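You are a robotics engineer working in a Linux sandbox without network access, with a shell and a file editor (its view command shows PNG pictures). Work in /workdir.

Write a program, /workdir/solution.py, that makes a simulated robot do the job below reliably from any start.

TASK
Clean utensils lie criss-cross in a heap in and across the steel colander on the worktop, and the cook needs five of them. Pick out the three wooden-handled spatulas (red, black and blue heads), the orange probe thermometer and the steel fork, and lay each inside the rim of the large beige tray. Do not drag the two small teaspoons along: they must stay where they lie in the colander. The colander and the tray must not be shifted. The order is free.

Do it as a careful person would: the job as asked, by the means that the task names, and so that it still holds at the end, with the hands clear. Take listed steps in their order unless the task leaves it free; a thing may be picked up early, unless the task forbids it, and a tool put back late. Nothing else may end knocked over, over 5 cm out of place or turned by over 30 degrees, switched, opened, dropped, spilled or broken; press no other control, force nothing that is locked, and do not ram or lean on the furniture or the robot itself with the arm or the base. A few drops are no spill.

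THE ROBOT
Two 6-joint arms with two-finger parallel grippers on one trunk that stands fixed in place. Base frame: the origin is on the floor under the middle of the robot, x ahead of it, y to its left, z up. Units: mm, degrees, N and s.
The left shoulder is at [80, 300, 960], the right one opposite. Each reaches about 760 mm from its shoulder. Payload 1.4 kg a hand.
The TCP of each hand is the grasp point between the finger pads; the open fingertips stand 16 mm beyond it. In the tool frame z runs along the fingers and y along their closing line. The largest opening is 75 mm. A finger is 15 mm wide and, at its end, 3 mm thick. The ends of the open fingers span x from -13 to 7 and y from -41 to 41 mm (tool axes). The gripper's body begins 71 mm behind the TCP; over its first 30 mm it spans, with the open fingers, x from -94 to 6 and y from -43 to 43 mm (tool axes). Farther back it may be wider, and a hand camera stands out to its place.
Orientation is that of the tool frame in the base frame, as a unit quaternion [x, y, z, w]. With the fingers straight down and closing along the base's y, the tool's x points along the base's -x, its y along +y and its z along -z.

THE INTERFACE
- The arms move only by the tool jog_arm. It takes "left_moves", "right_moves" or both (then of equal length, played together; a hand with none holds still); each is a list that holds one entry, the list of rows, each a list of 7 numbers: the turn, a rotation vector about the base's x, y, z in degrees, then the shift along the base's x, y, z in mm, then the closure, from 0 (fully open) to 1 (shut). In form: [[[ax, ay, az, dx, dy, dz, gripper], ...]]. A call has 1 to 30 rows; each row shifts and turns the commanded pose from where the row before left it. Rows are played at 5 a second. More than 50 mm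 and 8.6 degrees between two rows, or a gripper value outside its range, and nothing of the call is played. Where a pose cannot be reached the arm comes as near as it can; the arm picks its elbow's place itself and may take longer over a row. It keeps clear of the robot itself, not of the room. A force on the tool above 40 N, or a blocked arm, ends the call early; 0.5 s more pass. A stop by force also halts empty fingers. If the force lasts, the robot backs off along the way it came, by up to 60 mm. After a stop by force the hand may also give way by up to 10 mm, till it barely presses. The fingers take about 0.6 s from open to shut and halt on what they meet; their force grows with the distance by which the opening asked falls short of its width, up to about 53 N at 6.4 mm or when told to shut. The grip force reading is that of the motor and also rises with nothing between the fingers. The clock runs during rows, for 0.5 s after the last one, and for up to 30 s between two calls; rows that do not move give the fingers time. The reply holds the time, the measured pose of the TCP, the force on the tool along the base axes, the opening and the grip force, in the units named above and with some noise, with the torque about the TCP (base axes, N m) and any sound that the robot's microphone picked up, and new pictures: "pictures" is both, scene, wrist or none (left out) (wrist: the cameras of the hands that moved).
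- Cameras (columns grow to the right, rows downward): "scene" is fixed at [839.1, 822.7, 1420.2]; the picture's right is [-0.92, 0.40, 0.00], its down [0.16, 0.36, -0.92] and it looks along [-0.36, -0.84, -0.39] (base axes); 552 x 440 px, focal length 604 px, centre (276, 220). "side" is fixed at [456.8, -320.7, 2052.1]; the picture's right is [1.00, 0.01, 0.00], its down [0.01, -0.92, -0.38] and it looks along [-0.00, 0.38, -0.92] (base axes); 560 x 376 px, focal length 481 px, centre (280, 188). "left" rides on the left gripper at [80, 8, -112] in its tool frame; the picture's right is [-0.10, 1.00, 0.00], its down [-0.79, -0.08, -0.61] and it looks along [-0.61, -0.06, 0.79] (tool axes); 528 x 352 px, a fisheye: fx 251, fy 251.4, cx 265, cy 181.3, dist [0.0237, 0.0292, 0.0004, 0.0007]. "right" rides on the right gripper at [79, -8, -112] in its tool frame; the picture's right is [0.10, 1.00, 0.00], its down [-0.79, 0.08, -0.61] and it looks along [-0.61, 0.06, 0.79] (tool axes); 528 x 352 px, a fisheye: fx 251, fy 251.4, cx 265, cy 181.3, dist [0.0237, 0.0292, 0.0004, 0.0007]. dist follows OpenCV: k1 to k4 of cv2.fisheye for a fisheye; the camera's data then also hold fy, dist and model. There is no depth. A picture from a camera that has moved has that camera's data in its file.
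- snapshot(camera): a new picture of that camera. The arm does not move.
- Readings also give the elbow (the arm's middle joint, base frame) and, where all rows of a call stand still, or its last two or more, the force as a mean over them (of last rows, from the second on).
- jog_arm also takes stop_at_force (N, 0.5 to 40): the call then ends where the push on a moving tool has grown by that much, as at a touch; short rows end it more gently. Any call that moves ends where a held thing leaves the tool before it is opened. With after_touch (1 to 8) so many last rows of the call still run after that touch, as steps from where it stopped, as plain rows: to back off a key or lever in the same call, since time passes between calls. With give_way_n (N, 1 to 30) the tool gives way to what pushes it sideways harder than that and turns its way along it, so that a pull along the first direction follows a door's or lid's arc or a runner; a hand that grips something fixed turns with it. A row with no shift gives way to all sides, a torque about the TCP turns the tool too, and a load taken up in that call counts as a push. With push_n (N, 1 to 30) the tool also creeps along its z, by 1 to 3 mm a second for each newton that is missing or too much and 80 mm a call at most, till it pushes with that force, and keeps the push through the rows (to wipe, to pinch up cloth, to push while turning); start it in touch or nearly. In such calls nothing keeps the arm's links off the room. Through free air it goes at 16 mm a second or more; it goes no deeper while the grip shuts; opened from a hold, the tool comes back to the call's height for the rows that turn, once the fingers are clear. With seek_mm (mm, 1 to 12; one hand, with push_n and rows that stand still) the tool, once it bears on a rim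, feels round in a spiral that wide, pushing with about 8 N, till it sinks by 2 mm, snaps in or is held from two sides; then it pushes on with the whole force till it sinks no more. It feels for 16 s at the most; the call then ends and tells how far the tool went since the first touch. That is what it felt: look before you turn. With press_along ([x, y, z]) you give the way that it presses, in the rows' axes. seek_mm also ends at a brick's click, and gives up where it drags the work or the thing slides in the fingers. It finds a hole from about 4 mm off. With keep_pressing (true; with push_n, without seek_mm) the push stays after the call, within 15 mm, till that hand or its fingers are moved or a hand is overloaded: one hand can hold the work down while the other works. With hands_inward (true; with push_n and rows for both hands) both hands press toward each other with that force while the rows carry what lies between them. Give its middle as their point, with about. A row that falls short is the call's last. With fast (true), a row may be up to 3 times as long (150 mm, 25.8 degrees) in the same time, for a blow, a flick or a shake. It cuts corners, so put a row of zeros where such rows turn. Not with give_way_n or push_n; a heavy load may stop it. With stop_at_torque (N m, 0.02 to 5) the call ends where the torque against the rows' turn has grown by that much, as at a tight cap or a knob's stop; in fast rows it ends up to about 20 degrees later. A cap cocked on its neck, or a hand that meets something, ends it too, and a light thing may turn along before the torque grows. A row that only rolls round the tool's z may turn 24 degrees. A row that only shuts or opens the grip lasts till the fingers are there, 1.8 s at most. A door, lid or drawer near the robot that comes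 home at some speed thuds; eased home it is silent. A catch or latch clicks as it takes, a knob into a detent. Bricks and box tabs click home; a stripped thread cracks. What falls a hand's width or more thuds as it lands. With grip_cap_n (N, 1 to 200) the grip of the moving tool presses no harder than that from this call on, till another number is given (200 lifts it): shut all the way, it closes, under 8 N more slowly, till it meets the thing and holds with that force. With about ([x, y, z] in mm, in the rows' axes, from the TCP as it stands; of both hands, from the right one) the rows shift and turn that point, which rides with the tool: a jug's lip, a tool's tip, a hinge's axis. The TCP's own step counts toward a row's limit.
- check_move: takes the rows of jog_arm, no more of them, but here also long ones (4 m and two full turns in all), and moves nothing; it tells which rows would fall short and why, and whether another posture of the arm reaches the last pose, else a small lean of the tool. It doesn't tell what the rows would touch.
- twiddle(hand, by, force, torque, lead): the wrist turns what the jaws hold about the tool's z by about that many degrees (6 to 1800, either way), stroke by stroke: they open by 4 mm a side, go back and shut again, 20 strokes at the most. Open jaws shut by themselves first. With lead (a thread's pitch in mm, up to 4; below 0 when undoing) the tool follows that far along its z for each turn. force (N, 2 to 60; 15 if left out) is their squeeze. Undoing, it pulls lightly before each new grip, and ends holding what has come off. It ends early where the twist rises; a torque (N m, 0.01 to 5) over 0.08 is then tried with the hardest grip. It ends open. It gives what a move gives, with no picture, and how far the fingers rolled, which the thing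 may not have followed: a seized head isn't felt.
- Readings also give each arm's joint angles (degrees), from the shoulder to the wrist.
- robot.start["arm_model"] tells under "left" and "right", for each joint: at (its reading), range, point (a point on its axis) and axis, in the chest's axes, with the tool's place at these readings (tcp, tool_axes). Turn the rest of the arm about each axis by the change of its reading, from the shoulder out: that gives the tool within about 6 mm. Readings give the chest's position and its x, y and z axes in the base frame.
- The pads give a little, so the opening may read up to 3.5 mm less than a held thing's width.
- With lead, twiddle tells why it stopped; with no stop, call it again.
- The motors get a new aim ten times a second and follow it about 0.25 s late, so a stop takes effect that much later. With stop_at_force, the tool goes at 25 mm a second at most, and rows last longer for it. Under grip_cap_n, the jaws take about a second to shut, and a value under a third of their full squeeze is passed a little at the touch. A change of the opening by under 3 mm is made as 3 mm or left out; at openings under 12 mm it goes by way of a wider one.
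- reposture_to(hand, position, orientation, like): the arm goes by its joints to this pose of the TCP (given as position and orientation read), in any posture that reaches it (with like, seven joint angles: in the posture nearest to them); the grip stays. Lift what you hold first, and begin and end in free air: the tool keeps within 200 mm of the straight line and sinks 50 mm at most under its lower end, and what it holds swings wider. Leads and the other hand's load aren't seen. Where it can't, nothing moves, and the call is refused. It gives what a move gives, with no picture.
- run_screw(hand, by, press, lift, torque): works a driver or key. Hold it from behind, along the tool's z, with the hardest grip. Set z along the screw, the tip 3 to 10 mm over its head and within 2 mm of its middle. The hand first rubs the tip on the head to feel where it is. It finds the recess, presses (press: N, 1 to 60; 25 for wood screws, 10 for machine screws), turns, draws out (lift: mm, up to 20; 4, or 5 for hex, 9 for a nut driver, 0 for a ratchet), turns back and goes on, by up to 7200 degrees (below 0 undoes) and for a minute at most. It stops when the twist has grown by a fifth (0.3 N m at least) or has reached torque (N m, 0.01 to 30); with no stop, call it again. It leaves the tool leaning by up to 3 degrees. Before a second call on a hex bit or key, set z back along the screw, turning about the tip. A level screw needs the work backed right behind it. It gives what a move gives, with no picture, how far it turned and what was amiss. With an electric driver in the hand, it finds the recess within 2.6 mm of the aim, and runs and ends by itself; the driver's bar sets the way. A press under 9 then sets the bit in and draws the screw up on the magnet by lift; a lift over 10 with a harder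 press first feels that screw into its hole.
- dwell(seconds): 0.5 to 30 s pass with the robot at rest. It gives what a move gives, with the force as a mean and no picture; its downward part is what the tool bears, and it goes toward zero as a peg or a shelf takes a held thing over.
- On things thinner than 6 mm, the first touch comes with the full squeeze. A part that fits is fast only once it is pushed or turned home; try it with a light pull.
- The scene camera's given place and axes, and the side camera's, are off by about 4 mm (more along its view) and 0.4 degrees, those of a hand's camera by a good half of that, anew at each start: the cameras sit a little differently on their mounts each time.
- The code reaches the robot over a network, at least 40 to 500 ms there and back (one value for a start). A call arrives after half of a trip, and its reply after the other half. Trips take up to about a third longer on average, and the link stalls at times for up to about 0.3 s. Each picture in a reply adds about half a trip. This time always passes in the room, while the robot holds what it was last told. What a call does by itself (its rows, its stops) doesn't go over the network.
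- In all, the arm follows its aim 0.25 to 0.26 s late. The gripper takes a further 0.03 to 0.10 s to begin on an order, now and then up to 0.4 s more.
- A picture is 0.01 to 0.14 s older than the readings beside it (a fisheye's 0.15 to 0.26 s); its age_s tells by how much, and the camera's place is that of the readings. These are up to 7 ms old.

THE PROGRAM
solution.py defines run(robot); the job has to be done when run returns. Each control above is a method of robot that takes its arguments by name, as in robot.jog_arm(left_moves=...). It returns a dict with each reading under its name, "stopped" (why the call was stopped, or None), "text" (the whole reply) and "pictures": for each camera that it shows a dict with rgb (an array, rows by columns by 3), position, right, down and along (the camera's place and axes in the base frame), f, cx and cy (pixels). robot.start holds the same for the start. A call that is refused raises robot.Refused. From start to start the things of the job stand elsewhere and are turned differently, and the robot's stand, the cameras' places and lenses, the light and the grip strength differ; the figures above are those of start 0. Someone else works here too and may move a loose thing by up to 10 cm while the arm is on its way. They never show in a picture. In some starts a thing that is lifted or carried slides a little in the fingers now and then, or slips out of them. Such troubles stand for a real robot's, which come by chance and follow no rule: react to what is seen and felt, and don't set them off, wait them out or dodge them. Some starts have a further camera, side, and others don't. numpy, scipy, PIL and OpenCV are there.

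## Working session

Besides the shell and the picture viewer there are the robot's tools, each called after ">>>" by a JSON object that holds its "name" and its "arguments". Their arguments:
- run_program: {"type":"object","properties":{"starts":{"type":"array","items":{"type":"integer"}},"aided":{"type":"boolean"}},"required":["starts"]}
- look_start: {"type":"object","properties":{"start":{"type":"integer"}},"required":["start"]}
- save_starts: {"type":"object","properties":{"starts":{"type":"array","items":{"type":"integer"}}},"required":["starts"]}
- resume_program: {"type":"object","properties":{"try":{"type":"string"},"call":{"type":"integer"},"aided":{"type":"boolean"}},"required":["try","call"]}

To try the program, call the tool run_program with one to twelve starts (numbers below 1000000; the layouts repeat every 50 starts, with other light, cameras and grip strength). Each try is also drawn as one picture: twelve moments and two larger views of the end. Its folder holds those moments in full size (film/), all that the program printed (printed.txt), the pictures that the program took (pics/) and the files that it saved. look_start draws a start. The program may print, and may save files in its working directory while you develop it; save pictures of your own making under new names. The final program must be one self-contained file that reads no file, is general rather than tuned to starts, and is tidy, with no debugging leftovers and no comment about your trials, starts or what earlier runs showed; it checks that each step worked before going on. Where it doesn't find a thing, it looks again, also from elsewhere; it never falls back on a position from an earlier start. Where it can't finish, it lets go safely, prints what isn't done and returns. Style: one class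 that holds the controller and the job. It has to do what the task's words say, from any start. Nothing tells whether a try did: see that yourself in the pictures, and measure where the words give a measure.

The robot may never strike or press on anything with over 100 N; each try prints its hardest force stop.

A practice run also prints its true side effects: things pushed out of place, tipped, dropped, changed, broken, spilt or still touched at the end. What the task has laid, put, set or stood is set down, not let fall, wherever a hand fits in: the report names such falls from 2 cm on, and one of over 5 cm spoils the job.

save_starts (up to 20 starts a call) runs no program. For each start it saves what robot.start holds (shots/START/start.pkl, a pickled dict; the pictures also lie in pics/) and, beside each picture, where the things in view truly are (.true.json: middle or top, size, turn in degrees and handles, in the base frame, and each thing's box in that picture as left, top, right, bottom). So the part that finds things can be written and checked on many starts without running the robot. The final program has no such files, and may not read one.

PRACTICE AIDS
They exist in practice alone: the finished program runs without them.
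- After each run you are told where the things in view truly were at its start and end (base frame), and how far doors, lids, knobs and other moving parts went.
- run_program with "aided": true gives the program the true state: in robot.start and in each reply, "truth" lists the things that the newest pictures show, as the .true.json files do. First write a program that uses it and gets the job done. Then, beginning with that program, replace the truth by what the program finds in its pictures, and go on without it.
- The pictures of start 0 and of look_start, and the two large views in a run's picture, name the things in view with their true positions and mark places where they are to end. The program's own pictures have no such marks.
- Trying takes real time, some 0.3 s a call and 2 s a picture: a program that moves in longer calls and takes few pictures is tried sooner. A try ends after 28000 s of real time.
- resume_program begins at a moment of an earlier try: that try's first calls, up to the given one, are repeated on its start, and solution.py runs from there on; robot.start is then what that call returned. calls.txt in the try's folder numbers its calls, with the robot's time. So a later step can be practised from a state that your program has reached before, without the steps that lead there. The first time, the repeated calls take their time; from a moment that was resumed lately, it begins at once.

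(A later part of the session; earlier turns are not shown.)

```bash
cd /workdir/dev; wc -l src/*; ls; ls /workdir/runs | tail -30; cat e2_tail.py
```

```text
  348 src/a_geo.py
  111 src/ba_vis.py
   27 src/bb_class.py
  295 src/c_see.py
  271 src/d_plan.py
   55 src/e_move.py
  251 src/f_job.py
 1358 total
an1.py
an2.py
base.py
brief.py
built.py
cal1.py
cal2.py
cal3.py
cal4.py
cal_004_start0.pkl
cal_005_start102.pkl
cal_005_start12.pkl
cal_005_start205.pkl
devtail.py
e1_tail.py
e2_tail.py
ed.py
fit.py
fr.py
fr2.py
grip.py
kin.py
lib.py
m_scene.png
m_side.png
mk.py
mk.sh
ortho.py
probe_tail.py
prof.py
rectf.py
show.py
showf.py
src
src_008
summ.py
t0.py
t1.py
t2.py
t3.py
t4.py
t40.py
t5.py
tf.py
tfam.py
tfork.py
tg.py
tplan.py
truth.py
v.png
v2.png
vv.py
x1.py
x2.py
004_start0
005_start102
005_start12
005_start205
006_start12
007_start0
007_start12
007_start14
007_start22
008_start14
008_start19
008_start36
008_start4
008_start40
008_start8
009_start36
010_start8
011_start19
012_start54
012_start61
012_start64
012_start69
012_start86
012_start90
013_start140
013_start72

import pickle
class T(UtensilJob):
    gain=3; rest=0; jrate=0
    def follow(self, hand, corners, pace):
        corners = np.vstack([self.joints(hand), corners])
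        joints = np.vstack([np.linspace(a, b, 60) for a, b in zip(corners, corners[1:])])
        poses = forward(hand, joints)[0]
        steps = twist_between(poses[:-1], poses[1:])
        sizes = np.maximum(np.linalg.norm(steps[:, :3], axis=-1), 220 * np.linalg.norm(steps[:, 3:], axis=-1))
        sizes = np.maximum(sizes, self.jrate*np.abs(np.diff(joints,axis=0)).max(-1))
        way = np.r_[0, np.cumsum(sizes + 1e-9)]
        marks = np.linspace(0, way[-1], 2 + int(way[-1] / pace))
        joints = np.stack([np.interp(marks, way, angles) for angles in joints.T], -1)
        leads = [self.lead[hand]]
        for change in np.diff(joints, axis=0):
            leads.append(np.clip(leads[-1] + self.gain * change, -JOINT_PLAY, JOINT_PLAY))
        self.lead[hand] = leads[-1]
        poses = forward(hand, joints + leads)[0]
        steps = twist_between(poses[:-1], poses[1:])
        self.jog(hand, np.vstack([np.c_[np.degrees(steps[:, 3:]), steps[:, :3]],np.zeros((self.rest,6))]))
        self.trace.append(self.tool(hand))
    def miss(s,h,P): return np.linalg.norm(twist_between(s.tool(h), s.eased(h,P)) * [1, 1, 1, 60, 60, 60])
    def via(s,h,Ps): s.follow(h,s.solve(h,s.eased(h,np.stack(Ps)))[0],8)
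def run(robot):
    j=T(robot); j.trace=[]; j.raise_arms(); log=[]
    for h in SIDE:
        for ci,(el,sh,pitch,q4) in enumerate(((100,5,85,90),(70,22,65,75),(50,32,50,90),(38,38,50,110),(30,42,45,90))):
            for name in ('C0','C1','C2','C3','C4'):
              for rep in range(2):
                rng=np.random.default_rng(ci*10+rep)
                q=np.array([-14.,sh,el,90+pitch-sh-el,q4,0]); P=forward(h,q)[0]
                j.gain,j.rest,j.jrate={'C0':(3,0,0),'C1':(0,1,3),'C2':(3,1,3),'C3':(0,1,3),'C4':(1,1,3)}[name]
                j.follow(h,np.vstack([q+rng.normal(0,3,6)+[0,-8,0,0,0,0],j.solve(h,j.eased(h,backed_off(P,45 if name in('C0','C1') else 60)))[0]]),26); j.trace=[]
                Ps=[P]
                for s in (2.5,1): Ps.append(nudge(Ps[-1],np.r_[rng.normal(0,s,3),0,0,0]))
                P=Ps[2]
                if name in('C0','C1'):
                    j.settle(h,backed_off(Ps[0],45),2.5,2); j.settle(h,backed_off(Ps[1],20),2.5,2); j.settle(h,backed_off(P,17),2,2); n=len(j.trace); j.settle(h,P,1.5,6)
                else:
                    for k,w in ((0,45),(1,32),(1,20),(2,11),(2,5)): j.glide(h,backed_off(Ps[k],w))
                    n=len(j.trace); j.glide(h,P)
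                    for _ in range(4):
                        if j.miss(h,P)<1.5: break
                        j.via(h,[backed_off(P,22 if name=='C3' else 12),P])
                j.state=robot.dwell(seconds=.7); j.trace.append(j.tool(h))
                log.append((h,ci,name,n,twist_between(j.eased(h,P),np.array(j.trace))))
        j.follow(h,PARKED[None],26)
    pickle.dump(log,open('e2.pkl','wb'))
```

```bash
cd /workdir/dev; cat src/a_geo.py src/bb_class.py src/e_move.py
```

```text
"""Moves five utensils from the heap in the colander onto the tray.

The arms' readings are off by centimetres, so one Kalman filter holds the errors of arms and cameras
together with the poses of the things, and every picture corrects it. Grasps, places and paths are
sampled and checked against that picture of the scene. Lengths are in mm, angles in degrees unless
they are part of a twist (shift, then rotation vector in radians); poses are 4 x 4 matrices.
"""
from collections import namedtuple
from functools import cache
from types import SimpleNamespace

import cv2
import numpy as np
from scipy.linalg import block_diag
from scipy.spatial.transform import Rotation

# The arms.
SIDE = {'left': 1.0, 'right': -1.0}
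OTHER = {'left': 'right', 'right': 'left'}
ARM_ROOT = {hand: np.array([60.0, 300.0 * side, 960.0]) for hand, side in SIDE.items()}
SHOULDER, UPPER_ARM, FOREARM, FOREARM_BEND, WRIST = 20.0, 264.0, 252.2, np.radians(13.76), 74.0
WRIST_TO_TCP = np.array([44.0, 0.0, 166.3])
JOINT_LIMITS = np.array([[-148, 173], [-88, 118], [2, 175], [-88, 88], [2, 178], [-118, 118]], float)
JOINT_WEIGHTS = np.array([3.0, 2.5, 2.0, 1.3, 1.2, 0.6])
JOINT_PLAY = np.array([0.15, 0.6, 0.33, 0.2, 0.2, 0.25])
PARKED = np.array([-25.0, -20.0, 65.0, 70.0, 90.0, 0.0])
FULL_GAP = 75.0
PAD_DEPTH, PAD_EDGE, PAD_HALF, FINGERTIP = 6.0, 5.0, 9.0, 16.0
TIP_GAP, EMPTY_GAP = 2.5, 1.2
RELEASE = 7.0
FIRM, LIGHT = 200, 8
APPROACH = 45.0
LIFT = 26.0
SPARE_REACH = 5.0
HOVER = 35.0
HANDOVER_COST = 6.0
MARGIN = 25.0
ATTEMPTS = 24

# Spread of an arm's errors: joint zeros, sag per N m, tilt and shift of its root, shift of the tool,
# twist of the camera on its mount.
ARM_ERRORS = np.r_[0.6, 0.6, 0.6, 2.3, 2.3, 2.3, 0.04, 0.06, 0.7, 0.7, 0.015, 0.015, 7, 7, 7,
                   1.5, 1.5, 1.5, 1.3, 1.3, 1.3, 0.003, 0.003, 0.003]
FIXED_CAMERA_ERRORS = np.r_[4, 4, 4, 0.006, 0.006, 0.006]
ERRORS = {'left': ARM_ERRORS, 'right': ARM_ERRORS, 'scene': FIXED_CAMERA_ERRORS, 'side': FIXED_CAMERA_ERRORS}
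VIEW_ERRORS = np.r_[0.7, 0.7, 0.7, 0.002, 0.002, 0.002]

# The things. Each is made of rounded slabs that lie along its own x axis.
Slab = namedtuple('Slab', 'kind x0 x1 half z0 z1 corner edge')
HANDLE = Slab('wood', -145, 62, 9, -5, 5, 3, 3.7)
HEAD = Slab(None, 60, 145, 30, -4.6, 2, 13, 2.2)
RED, BLUE, BLACK = 'red spatula', 'blue spatula', 'black spatula'
THERMOMETER, FORK, COLANDER, TRAY = 'thermometer', 'fork', 'colander', 'tray'
SHAPES = {
    RED: (HANDLE, HEAD._replace(kind='red')),
    BLUE: (HANDLE, HEAD._replace(kind='blue')),
    BLACK: (HANDLE, HEAD._replace(kind='black')),
    THERMOMETER: (Slab('orange', -110, -2, 16.3, -8.3, 9, 9, 2.1), Slab('steel', -2, 110, 1.8, -1.8, 1.8, 1, 1.7)),
    FORK: (Slab('steel', -95, 36, 5, -1.7, 1.7, 2, 1), Slab('steel', 36, 96, 12, -1.5, 1.5, 2, 1)),
    COLANDER: (Slab('rim', -119.4, 119.4, 119.4, -3, 3, 119.4, 3), Slab('rim', -113, 113, 113, -3, -3, 113, 0)),
    TRAY: (Slab('rim', -175, 175, 137.5, 23, 25, 31, 1),),
}
UTENSILS = (RED, BLUE, BLACK, THERMOMETER, FORK)
# Stretches of a utensil on which the fingers may close: their slab and width, by how much the hand may
# be rolled round the utensil or skewed against it, and what it costs to use them.
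Grip = namedtuple('Grip', 'slab first last width roll skew cost')
SPATULA_GRIPS = (Grip(0, -132, 45, 18, 54, 0, 0), Grip(1, 80, 125, 60, 18, 0, 2))
GRIPS = {RED: SPATULA_GRIPS, BLUE: SPATULA_GRIPS, BLACK: SPATULA_GRIPS,
         THERMOMETER: (Grip(0, -78, -15, 33, 36, 0, 0), Grip(1, 15, 90, 3.6, 80, 0, 3)),
         FORK: (Grip(0, -70, 28, 10, 37, 12, 0), Grip(1, 30, 70, 24, 24, 12, 1))}
BALANCE = {RED: 10, BLUE: 10, BLACK: 10, THERMOMETER: -45, FORK: 0}
# The colander's origin is the middle of its rim, the tray's the middle of its floor.
BOWL_RADIUS, BOWL_WALL, BOWL_DEPTH, COLANDER_HEIGHT, COLANDER_REACH = 116.0, 3.5, 100.0, 124.0, 150.0
FORK_SAG = 60.0
TRAY_WALL, TRAY_FLOOR, TRAY_LANES = 20.0, 3.0, np.array([-79.0, 0.0, 79.0])
WORKTOP, HEAP_HEIGHT = 910.0, 230.0
WORKSPACE = ((220, -650, WORKTOP), (860, 650, WORKTOP + HEAP_HEIGHT))

# How the things look. A colour is a centre and a spread in log(red / green) and log(green / blue).
COLOURS = {'red': ((1.0, 0.03), 0.22), 'blue': ((-0.55, -0.58), 0.22), 'wood': ((0.25, 0.41), 0.13),
           'orange': ((0.76, 0.42), 0.18), 'black': ((0.0, 0.0), 0.12)}
SHARES = {RED: (0.5, 0.5), BLUE: (0.5, 0.5), BLACK: (0.7, 0.3), THERMOMETER: (0.85, 0.15), FORK: (0.45, 0.3),
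          COLANDER: (0.5, 0.5), TRAY: (1.0,)}
# Spots (x, y, z, weight) that speak for or against a pose: the thermometer's display, the tray's floor,
# the fork's tines and the want of lengthwise edges round it.
MARKS = {THERMOMETER: ('orange', np.array([(-77, 0, 9, 0.15), (-94, 0, 12, -0.05), (-42, 0, 9, -0.05), (-31, 0, 9, -0.05)])),
         FORK: ('edge', np.array([(x, y, 0, 0.03) for x in (61, 71, 81, 91) for y in (-6, 0, 6)]
                                 + [(x, y, 0, -0.035) for x in (-115, -103, 46, 104, 114) for y in (-5, 5)]
                                 + [(x, y, 0, -0.03) for x in (-60, -20, 5, 27) for y in (-12, 12)]
                                 + [(x, y, 0, -0.03) for x in (62, 88) for y in (-19, 19)])),
         TRAY: ('busy', np.array([(x, y, 0, -0.05) for x in range(-120, 121, 60) for y in (-75, -25, 25, 75)]))}
# The share of an outline that a picture confirms by chance.
CHANCE = {RED: 0.25, BLUE: 0.25, BLACK: 0.3, THERMOMETER: 0.25, FORK: 0.3, COLANDER: 0.3, TRAY: 0.3}
PATCHES = {RED: ('red', np.r_[103.0, 0, 0]), BLUE: ('blue', np.r_[103.0, 0, 0]), THERMOMETER: ('orange', np.r_[-60.0, 0, 0])}
NEW_SPREAD = dict.fromkeys(UTENSILS, np.r_[15, 15, 15, 0.2, 0.15, 0.15])
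HELD_SPREAD = np.r_[8, 2, 3, 0.15, 0.08, 0.06]
NEW_SPREAD.update({COLANDER: np.r_[15, 15, 10, 0.015, 0.015, 0.001], TRAY: np.r_[15, 15, 5, 0.003, 0.003, 0.1]})


def unit(v):
    return v / np.maximum(np.linalg.norm(v, axis=-1, keepdims=True), 1e-9)


def frame(position=(0, 0, 0), axes=np.eye(3)):
    position = np.asarray(position, float)
    pose = np.zeros(np.broadcast_shapes(position.shape[:-1], axes.shape[:-2]) + (4, 4))
    pose[..., :3, :3], pose[..., :3, 3], pose[..., 3, 3] = axes, position, 1
    return pose


def shift(x=0.0, y=0.0, z=0.0):
    return frame(np.stack(np.broadcast_arrays(x, y, z), -1))


def rotation(vector):
    return Rotation.from_rotvec(np.reshape(vector, (-1, 3))).as_matrix().reshape(np.shape(vector) + (3,))


def turn(axis, degrees):
    return frame(axes=rotation(np.radians(degrees)[..., None] * np.eye(3)['xyz'.index(axis)]))


def invert(pose):
    back = np.swapaxes(pose[..., :3, :3], -1, -2)
    return frame(-(back @ pose[..., :3, 3:])[..., 0], back)


def apply(pose, points):
    return points @ np.swapaxes(pose[..., :3, :3], -1, -2) + pose[..., None, :3, 3]


def nudge(pose, twist):
    """Shifts a pose and turns it about its own origin, in the base's axes."""
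    return frame(pose[..., :3, 3] + twist[..., :3], rotation(twist[..., 3:]) @ pose[..., :3, :3])


def twist_between(start, end):
    turned = end[..., :3, :3] @ np.swapaxes(start[..., :3, :3], -1, -2)
    vector = Rotation.from_matrix(turned.reshape(-1, 3, 3)).as_rotvec().reshape(turned.shape[:-1])
    return np.concatenate([end[..., :3, 3] - start[..., :3, 3], vector], -1)


def picture_pose(picture):
    left, _, right = np.linalg.svd(np.stack([picture['right'], picture['down'], picture['along']], -1))
    return frame(picture['position'], left @ right)


def grid(*values):
    return [axis.ravel() for axis in np.meshgrid(*values, indexing='ij')]


def arm_plane(heading):
    cos, sin = np.cos(heading), np.sin(heading)
    return np.stack([cos, sin, 0 * cos], -1), np.stack([-sin, cos, 0 * cos], -1)


def pitched(outward, angle):
    return np.cos(angle)[..., None] * outward - np.sin(angle)[..., None] * np.array([0, 0, 1.0])


def forward(hand, joints):
    """Pose of the TCP, and the places of shoulder, elbow and the two wrist joints."""
    side, q = SIDE[hand], np.moveaxis(np.radians(joints), -1, 0)
    outward, across = arm_plane(-side * q[0])
    pitch = q[1] + q[2] + q[3] - np.pi / 2
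    along, normal = pitched(outward, pitch), pitched(outward, pitch + np.pi / 2)
    shoulder = ARM_ROOT[hand] + SHOULDER * outward
    elbow = shoulder + UPPER_ARM * pitched(outward, q[1] - np.pi / 2)
    wrist = elbow + FOREARM * pitched(outward, pitch - q[3] - FOREARM_BEND)
    knuckle = wrist + WRIST * along
    z = np.sin(q[4])[..., None] * along - side * np.cos(q[4])[..., None] * across
    x = np.cos(q[5])[..., None] * normal - side * np.sin(q[5])[..., None] * np.cross(z, normal)
    axes = np.stack([x, np.cross(z, x), z], -1)
    return frame(knuckle + axes @ WRIST_TO_TCP, axes), np.stack([shoulder, elbow, wrist, knuckle], -2)


def inverse(hand, pose):
    """Joint angles for a pose of the TCP, and the reach to spare in mm."""
    side, x, z = SIDE[hand], pose[..., :3, 0], pose[..., :3, 2]
    knuckle = pose[..., :3, 3] - pose[..., :3, :3] @ WRIST_TO_TCP - ARM_ROOT[hand]
    heading = np.arctan2(knuckle[..., 1], knuckle[..., 0])
    outward, across = arm_plane(heading)
    pitch = np.arctan2(-z[..., 2], (z * outward).sum(-1))
    out = (knuckle * outward).sum(-1) - SHOULDER - WRIST * np.cos(pitch)
    up = knuckle[..., 2] + WRIST * np.sin(pitch)
    span, rise = np.hypot(out, up), np.arctan2(up, out)
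    at_shoulder = np.arccos(np.clip((UPPER_ARM**2 + span**2 - FOREARM**2) / (2 * UPPER_ARM * span), -1, 1))
    at_wrist = np.arccos(np.clip((FOREARM**2 + span**2 - UPPER_ARM**2) / (2 * FOREARM * span), -1, 1))
    normal = pitched(outward, pitch + np.pi / 2)
    joints = [-side * heading,
              np.pi / 2 - rise - at_shoulder,
              at_shoulder + at_wrist + FOREARM_BEND,
              pitch + rise - at_wrist - FOREARM_BEND,
              np.arccos(np.clip(-side * (z * across).sum(-1), -1, 1)),
              -side * np.arctan2((x * np.cross(z, normal)).sum(-1), (x * normal).sum(-1))]
    return np.degrees(np.stack(joints, -1)), UPPER_ARM + FOREARM - span


def roll_of(holds):
    """By how much a hand is rolled round the utensil that it holds, from -90 to 90."""
    return (np.degrees(np.arctan2(holds[..., 2, 1], holds[..., 1, 1])) + 90) % 180 - 90


def joint_errors(joints, errors):
    """How far the joints truly stand from their readings: their zeros and their sag under gravity."""
    q = np.moveaxis(np.radians(joints), -1, 0)
    wrist = (0.83 + 0.44 * np.sin(q[4])) * np.sin(q[1] + q[2] + q[3])
    elbow = wrist + 4.6 * np.sin(q[1] + q[2] - FOREARM_BEND)
    knuckle = -0.44 * np.cos(q[4]) * np.cos(q[1] + q[2] + q[3])
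    sag = np.stack([elbow + 7.5 * np.sin(q[1]), elbow, wrist, knuckle], -1) * errors[..., 6:10]
    return errors[..., :6] + sag @ np.eye(6)[1:5]


def root_error(hand, errors):
    tilt = rotation(errors[..., 10:12] @ np.eye(3)[:2])
    return frame(ARM_ROOT[hand] + errors[..., 12:15], tilt) @ frame(-ARM_ROOT[hand])


def true_forward(hand, joints, errors):
    pose, links = forward(hand, joints + joint_errors(joints, errors))
    root = root_error(hand, errors)
    return root @ pose @ frame(errors[..., 15:18]), apply(root, links)


def backed_off(pose, length):
    """The tool drawn back and up, in the plane between its fingers."""
    return pose @ frame(length * unit(unit(pose[..., 2, :3] * [1, 0, 1]) - [0, 0, 1]))


def gripper_spheres(gap):
    """Spheres (x, y, z, radius) in the tool frame that line fingers, body and camera."""
    spheres = []
    for z in (14.4, 10, 5, -1, -8, -16, -24, -33, -42, -52, -62):
        radius = np.interp(z, (-61, -43, -25, 14), (11.5, 9, 4, 1.6))
        back = np.interp(z, (-61, -55, -38, -2, 16), (-92, -70, -44, -18, -2))
        for x in np.linspace(back + radius, 5 - radius, 2 + (z < 0) + (z < -50)):
            spheres += [(x, side * (gap / 2 + radius), z, radius) for side in (1, -1)]
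    spheres += [(1, y, z, 6) for y in np.linspace(-38, 38, 9) for z in (-76, -84)]
    spheres += [(x, y, -82, 14) for x in (-83, -61, -39, -17) for y in (-33, 33)]
    spheres += [(-44, 0, z, 35) for z in (-110, -150, -185)]
    spheres += [(x, 0, -120, 10) for x in (5, 22, 39, 56)] + [(86, y, -120, 22) for y in (-8, 8)]
    return np.array(spheres)


def utensil_spheres(name, slabs=2):
    spheres = []
    for slab in SHAPES[name][:slabs]:
        radius = (slab.z1 - slab.z0) / 2
        along = np.linspace(slab.x0 + radius, slab.x1 - radius, 2 + int((slab.x1 - slab.x0) / 16))
        across = np.linspace(radius - slab.half, slab.half - radius, 1 + int(np.ceil((slab.half - radius) / 15)))
        spheres += [(x, y, slab.z0 + radius, radius) for x in along for y in across]
    return np.array(spheres)


def moved(pose, spheres):
    centres = apply(pose, spheres[..., :3])
    return np.concatenate([centres, np.broadcast_to(spheres[..., 3:], centres.shape[:-1] + (1,))], -1)


def beyond_outline(slab, points):
    """Signed distance from a slab's outline, seen along its z axis."""
    x = np.abs(points[..., 0] - (slab.x0 + slab.x1) / 2) - (slab.x1 - slab.x0) / 2 + slab.corner
    y = np.abs(points[..., 1]) - slab.half + slab.corner
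    return np.hypot(np.maximum(x, 0), np.maximum(y, 0)) + np.minimum(np.maximum(x, y), 0) - slab.corner


def box_distance(sideways, upward):
    return np.hypot(np.maximum(sideways, 0), np.maximum(upward, 0)) + np.minimum(np.maximum(sideways, upward), 0)


def slab_distance(slab, points):
    return box_distance(beyond_outline(slab, points), np.maximum(points[..., 2] - slab.z1, slab.z0 - points[..., 2]))


def distance(name, points):
    """Distance from a thing's surface of points that are given in its own frame."""
    z = points[..., 2]
    if name == COLANDER:
        radius = np.hypot(points[..., 0], points[..., 1])
        wall = np.hypot(np.hypot(radius, np.minimum(z, 0)) - BOWL_RADIUS, np.maximum(z, 0)) - BOWL_WALL
        bottom = box_distance(radius - 65, z + BOWL_DEPTH)
        ears = box_distance(np.maximum(BOWL_RADIUS - radius, radius - COLANDER_REACH), np.abs(z + 2) - 4)
        return np.minimum(wall, np.minimum(bottom, ears))
    if name == TRAY:
        rim = SHAPES[TRAY][0]
        return box_distance(np.abs(beyond_outline(rim, points) + 7) - 7, z - rim.z1)
    return np.min([slab_distance(slab, points) for slab in SHAPES[name]], 0)


def shortfall(value, wanted):
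    return np.maximum(1 - value / wanted, 0) ** 2


def softmin(costs, scale):
    weights = np.exp((costs.min() - costs) / scale)
    return weights / weights.sum()


def sphere_gap(these, those):
    """Smallest gap between each set of spheres and its counterpart."""
    a, b = these[..., :3], those[..., :3]
    squares = (a * a).sum(-1)[..., None] + (b * b).sum(-1)[..., None, :] - 2 * a @ np.swapaxes(b, -1, -2)
    return (np.sqrt(np.maximum(squares, 0)) - these[..., 3:] - those[..., None, :, 3]).min((-1, -2))


def hold_pose(along, roll, skew, lean, depth, flip):
    """Pose of the tool in the frame of the utensil that it holds."""
    return shift(along) @ turn('z', flip + skew) @ turn('x', roll) @ turn('y', 180 - lean) @ shift(z=-depth)


def hold_costs(name, grip, along, roll, skew, lean, depth, flip):
    """How insecure holds are: off balance, askew, barely on the pads or touching the utensil's other part."""
    slab, other = SHAPES[name][grip.slab], SHAPES[name][1 - grip.slab]
    holds = hold_pose(along, roll, 0, lean, depth, flip)
    x, y = grid(np.linspace(slab.x0, slab.x1, 60), (-slab.half, slab.half))
    edges = apply(invert(holds), np.c_[x, y, 0 * x])
    overlap = np.minimum(PAD_HALF - np.abs(edges[..., 0] + PAD_HALF - PAD_EDGE), FINGERTIP - edges[..., 2])
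    overlap = overlap.reshape(-1, 60, 2).max(1).min(1)
    fingers = moved(holds, gripper_spheres(grip.width))
    free = (slab_distance(other, fingers[..., :3]) - fingers[..., 3]).min(-1)
    slant = np.degrees(np.arctan2(np.abs(np.tan(np.radians(skew))), np.abs(np.cos(np.radians(lean)))))
    return (grip.cost + ((along - BALANCE[name]) / 100) ** 2 + 2 * (roll / grip.roll) ** 2 + 14 * (roll / grip.roll) ** 8
            + (slant / 12) ** 2 + (lean / 60) ** 2 + ((depth - 5) / 5) ** 2 + 20 * shortfall(overlap, 8)
            + 10 * shortfall(free, 4) * (other.half > slab.half) + 100 * ((overlap < 3) | (slant > 28)))


def opening(width):
    return min(width + 20, FULL_GAP)


def depth_below(pose, spheres):
    """How far spheres reach below z = 0 at this pose."""
    return (spheres[:, 3] - pose[..., 2, :3] @ spheres[:, :3].T).max(-1) - pose[..., 2, 3]


def release_gap(width):
    return min(max(width + RELEASE, 14), FULL_GAP)


def pivoted(degrees):
    """The change of a hold when the utensil turns between the pads."""
    return shift(z=PAD_DEPTH) @ turn('y', degrees) @ shift(z=-PAD_DEPTH)


def separation(name, one, other):
    """How far apart two poses of a thing are, at its worst end."""
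    ends = np.array([(-120.0, 0, 0), (120, 0, 0)]) * (name != COLANDER)
    return np.linalg.norm(apply(one, ends) - apply(other, ends), axis=-1).max(-1)


class UtensilJob:
    """Controller and job. A step that does not work raises RuntimeError and is tried afresh."""

    def __init__(self, robot):
        self.robot, self.state = robot, robot.start
        self.rng = np.random.default_rng(0)
        pictures = robot.start['pictures']
        self.fixed = [camera for camera in ('scene', 'side') if camera in pictures]
        self.mounts = {hand: invert(forward(hand, self.joints(hand))[0]) @ picture_pose(pictures[hand]) for hand in SIDE}
        self.errors = {camera: 0 * spread for camera, spread in ERRORS.items()}
        self.pose, self.held = {}, None
        self.closure = dict.fromkeys(SIDE, 0.0)
        self.lead = {hand: np.zeros(6) for hand in SIDE}
        self.failures = dict.fromkeys(UTENSILS, 0)
        self.spot = self.target = None
        spreads = {**ERRORS, **NEW_SPREAD}
        ends = np.cumsum([len(spread) for spread in spreads.values()])
        self.block = {name: np.arange(end - len(spreads[name]), end) for name, end in zip(spreads, ends)}
        self.covariance = np.diag(np.concatenate(list(spreads.values())) ** 2)

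    def joints(self, hand):
        return np.delete(np.array(self.state[hand + '_joint angles'], float), 2)

    def gap(self, hand):
        return self.state[hand + '_finger_gap']

    # Moving.

    def jog(self, hand, steps, **options):
        rows = [[*map(float, step), float(self.closure[hand])] for step in steps]
        for k in range(0, len(rows), 30):
            self.state = self.robot.jog_arm(**{hand + '_moves': [rows[k:k + 30]]}, **options)
            if self.state['stopped']:
                raise RuntimeError('the %s arm was stopped: %s' % (hand, self.state['stopped']))

    def set_gap(self, hand, gap, force=FIRM):
        self.closure[hand] = 1 - gap / FULL_GAP
        self.jog(hand, np.zeros((3, 6)), grip_cap_n=force)

    def follow(self, hand, corners, pace):
        """Moves from the present joint readings through these, by about pace mm a row.

        Friction keeps a joint behind its command, so the command leads it in the way that it goes."""
        corners = np.vstack([self.joints(hand), corners])
        joints = np.vstack([np.linspace(a, b, 60) for a, b in zip(corners, corners[1:])])
        poses = forward(hand, joints)[0]
        steps = twist_between(poses[:-1], poses[1:])
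        sizes = np.maximum(np.linalg.norm(steps[:, :3], axis=-1), 220 * np.linalg.norm(steps[:, 3:], axis=-1))
        way = np.r_[0, np.cumsum(sizes + 1e-9)]
        marks = np.linspace(0, way[-1], 2 + int(way[-1] / pace))
        joints = np.stack([np.interp(marks, way, angles) for angles in joints.T], -1)
        leads = [self.lead[hand]]
        for change in np.diff(joints, axis=0):
            leads.append(np.clip(leads[-1] + 3 * change, -JOINT_PLAY, JOINT_PLAY))
        self.lead[hand] = leads[-1]
        poses = forward(hand, joints + leads)[0]
        steps = twist_between(poses[:-1], poses[1:])
        self.jog(hand, np.c_[np.degrees(steps[:, 3:]), steps[:, :3]])

    def travel(self, hand, goal):
        for _ in range(3):
            if np.abs(goal - self.joints(hand)).max() < 2.5:
                return
            self.follow(hand, self.route(hand, goal), 26)

    def glide(self, hand, pose, pace=8):
        """Moves the TCP straight to a true pose, or as near as the joints allow."""
        start = self.tool(hand)
        poses = self.eased(hand, nudge(start, np.linspace(0, 1, 5)[1:, None] * twist_between(start, pose)))
        self.follow(hand, np.clip(self.solve(hand, poses)[0], *JOINT_LIMITS.T), pace)

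    def settle(self, hand, pose, tolerance=1.2, tries=4):
        """Glides to a pose, takes up what the soft joints leave over, and tells by how much it is missed."""
        pose = self.eased(hand, pose)
        while True:
            miss = np.linalg.norm(twist_between(self.tool(hand), pose) * [1, 1, 1, 60, 60, 60])
            if miss < tolerance or not tries:
                return miss
            self.glide(hand, pose)
            tries -= 1
```

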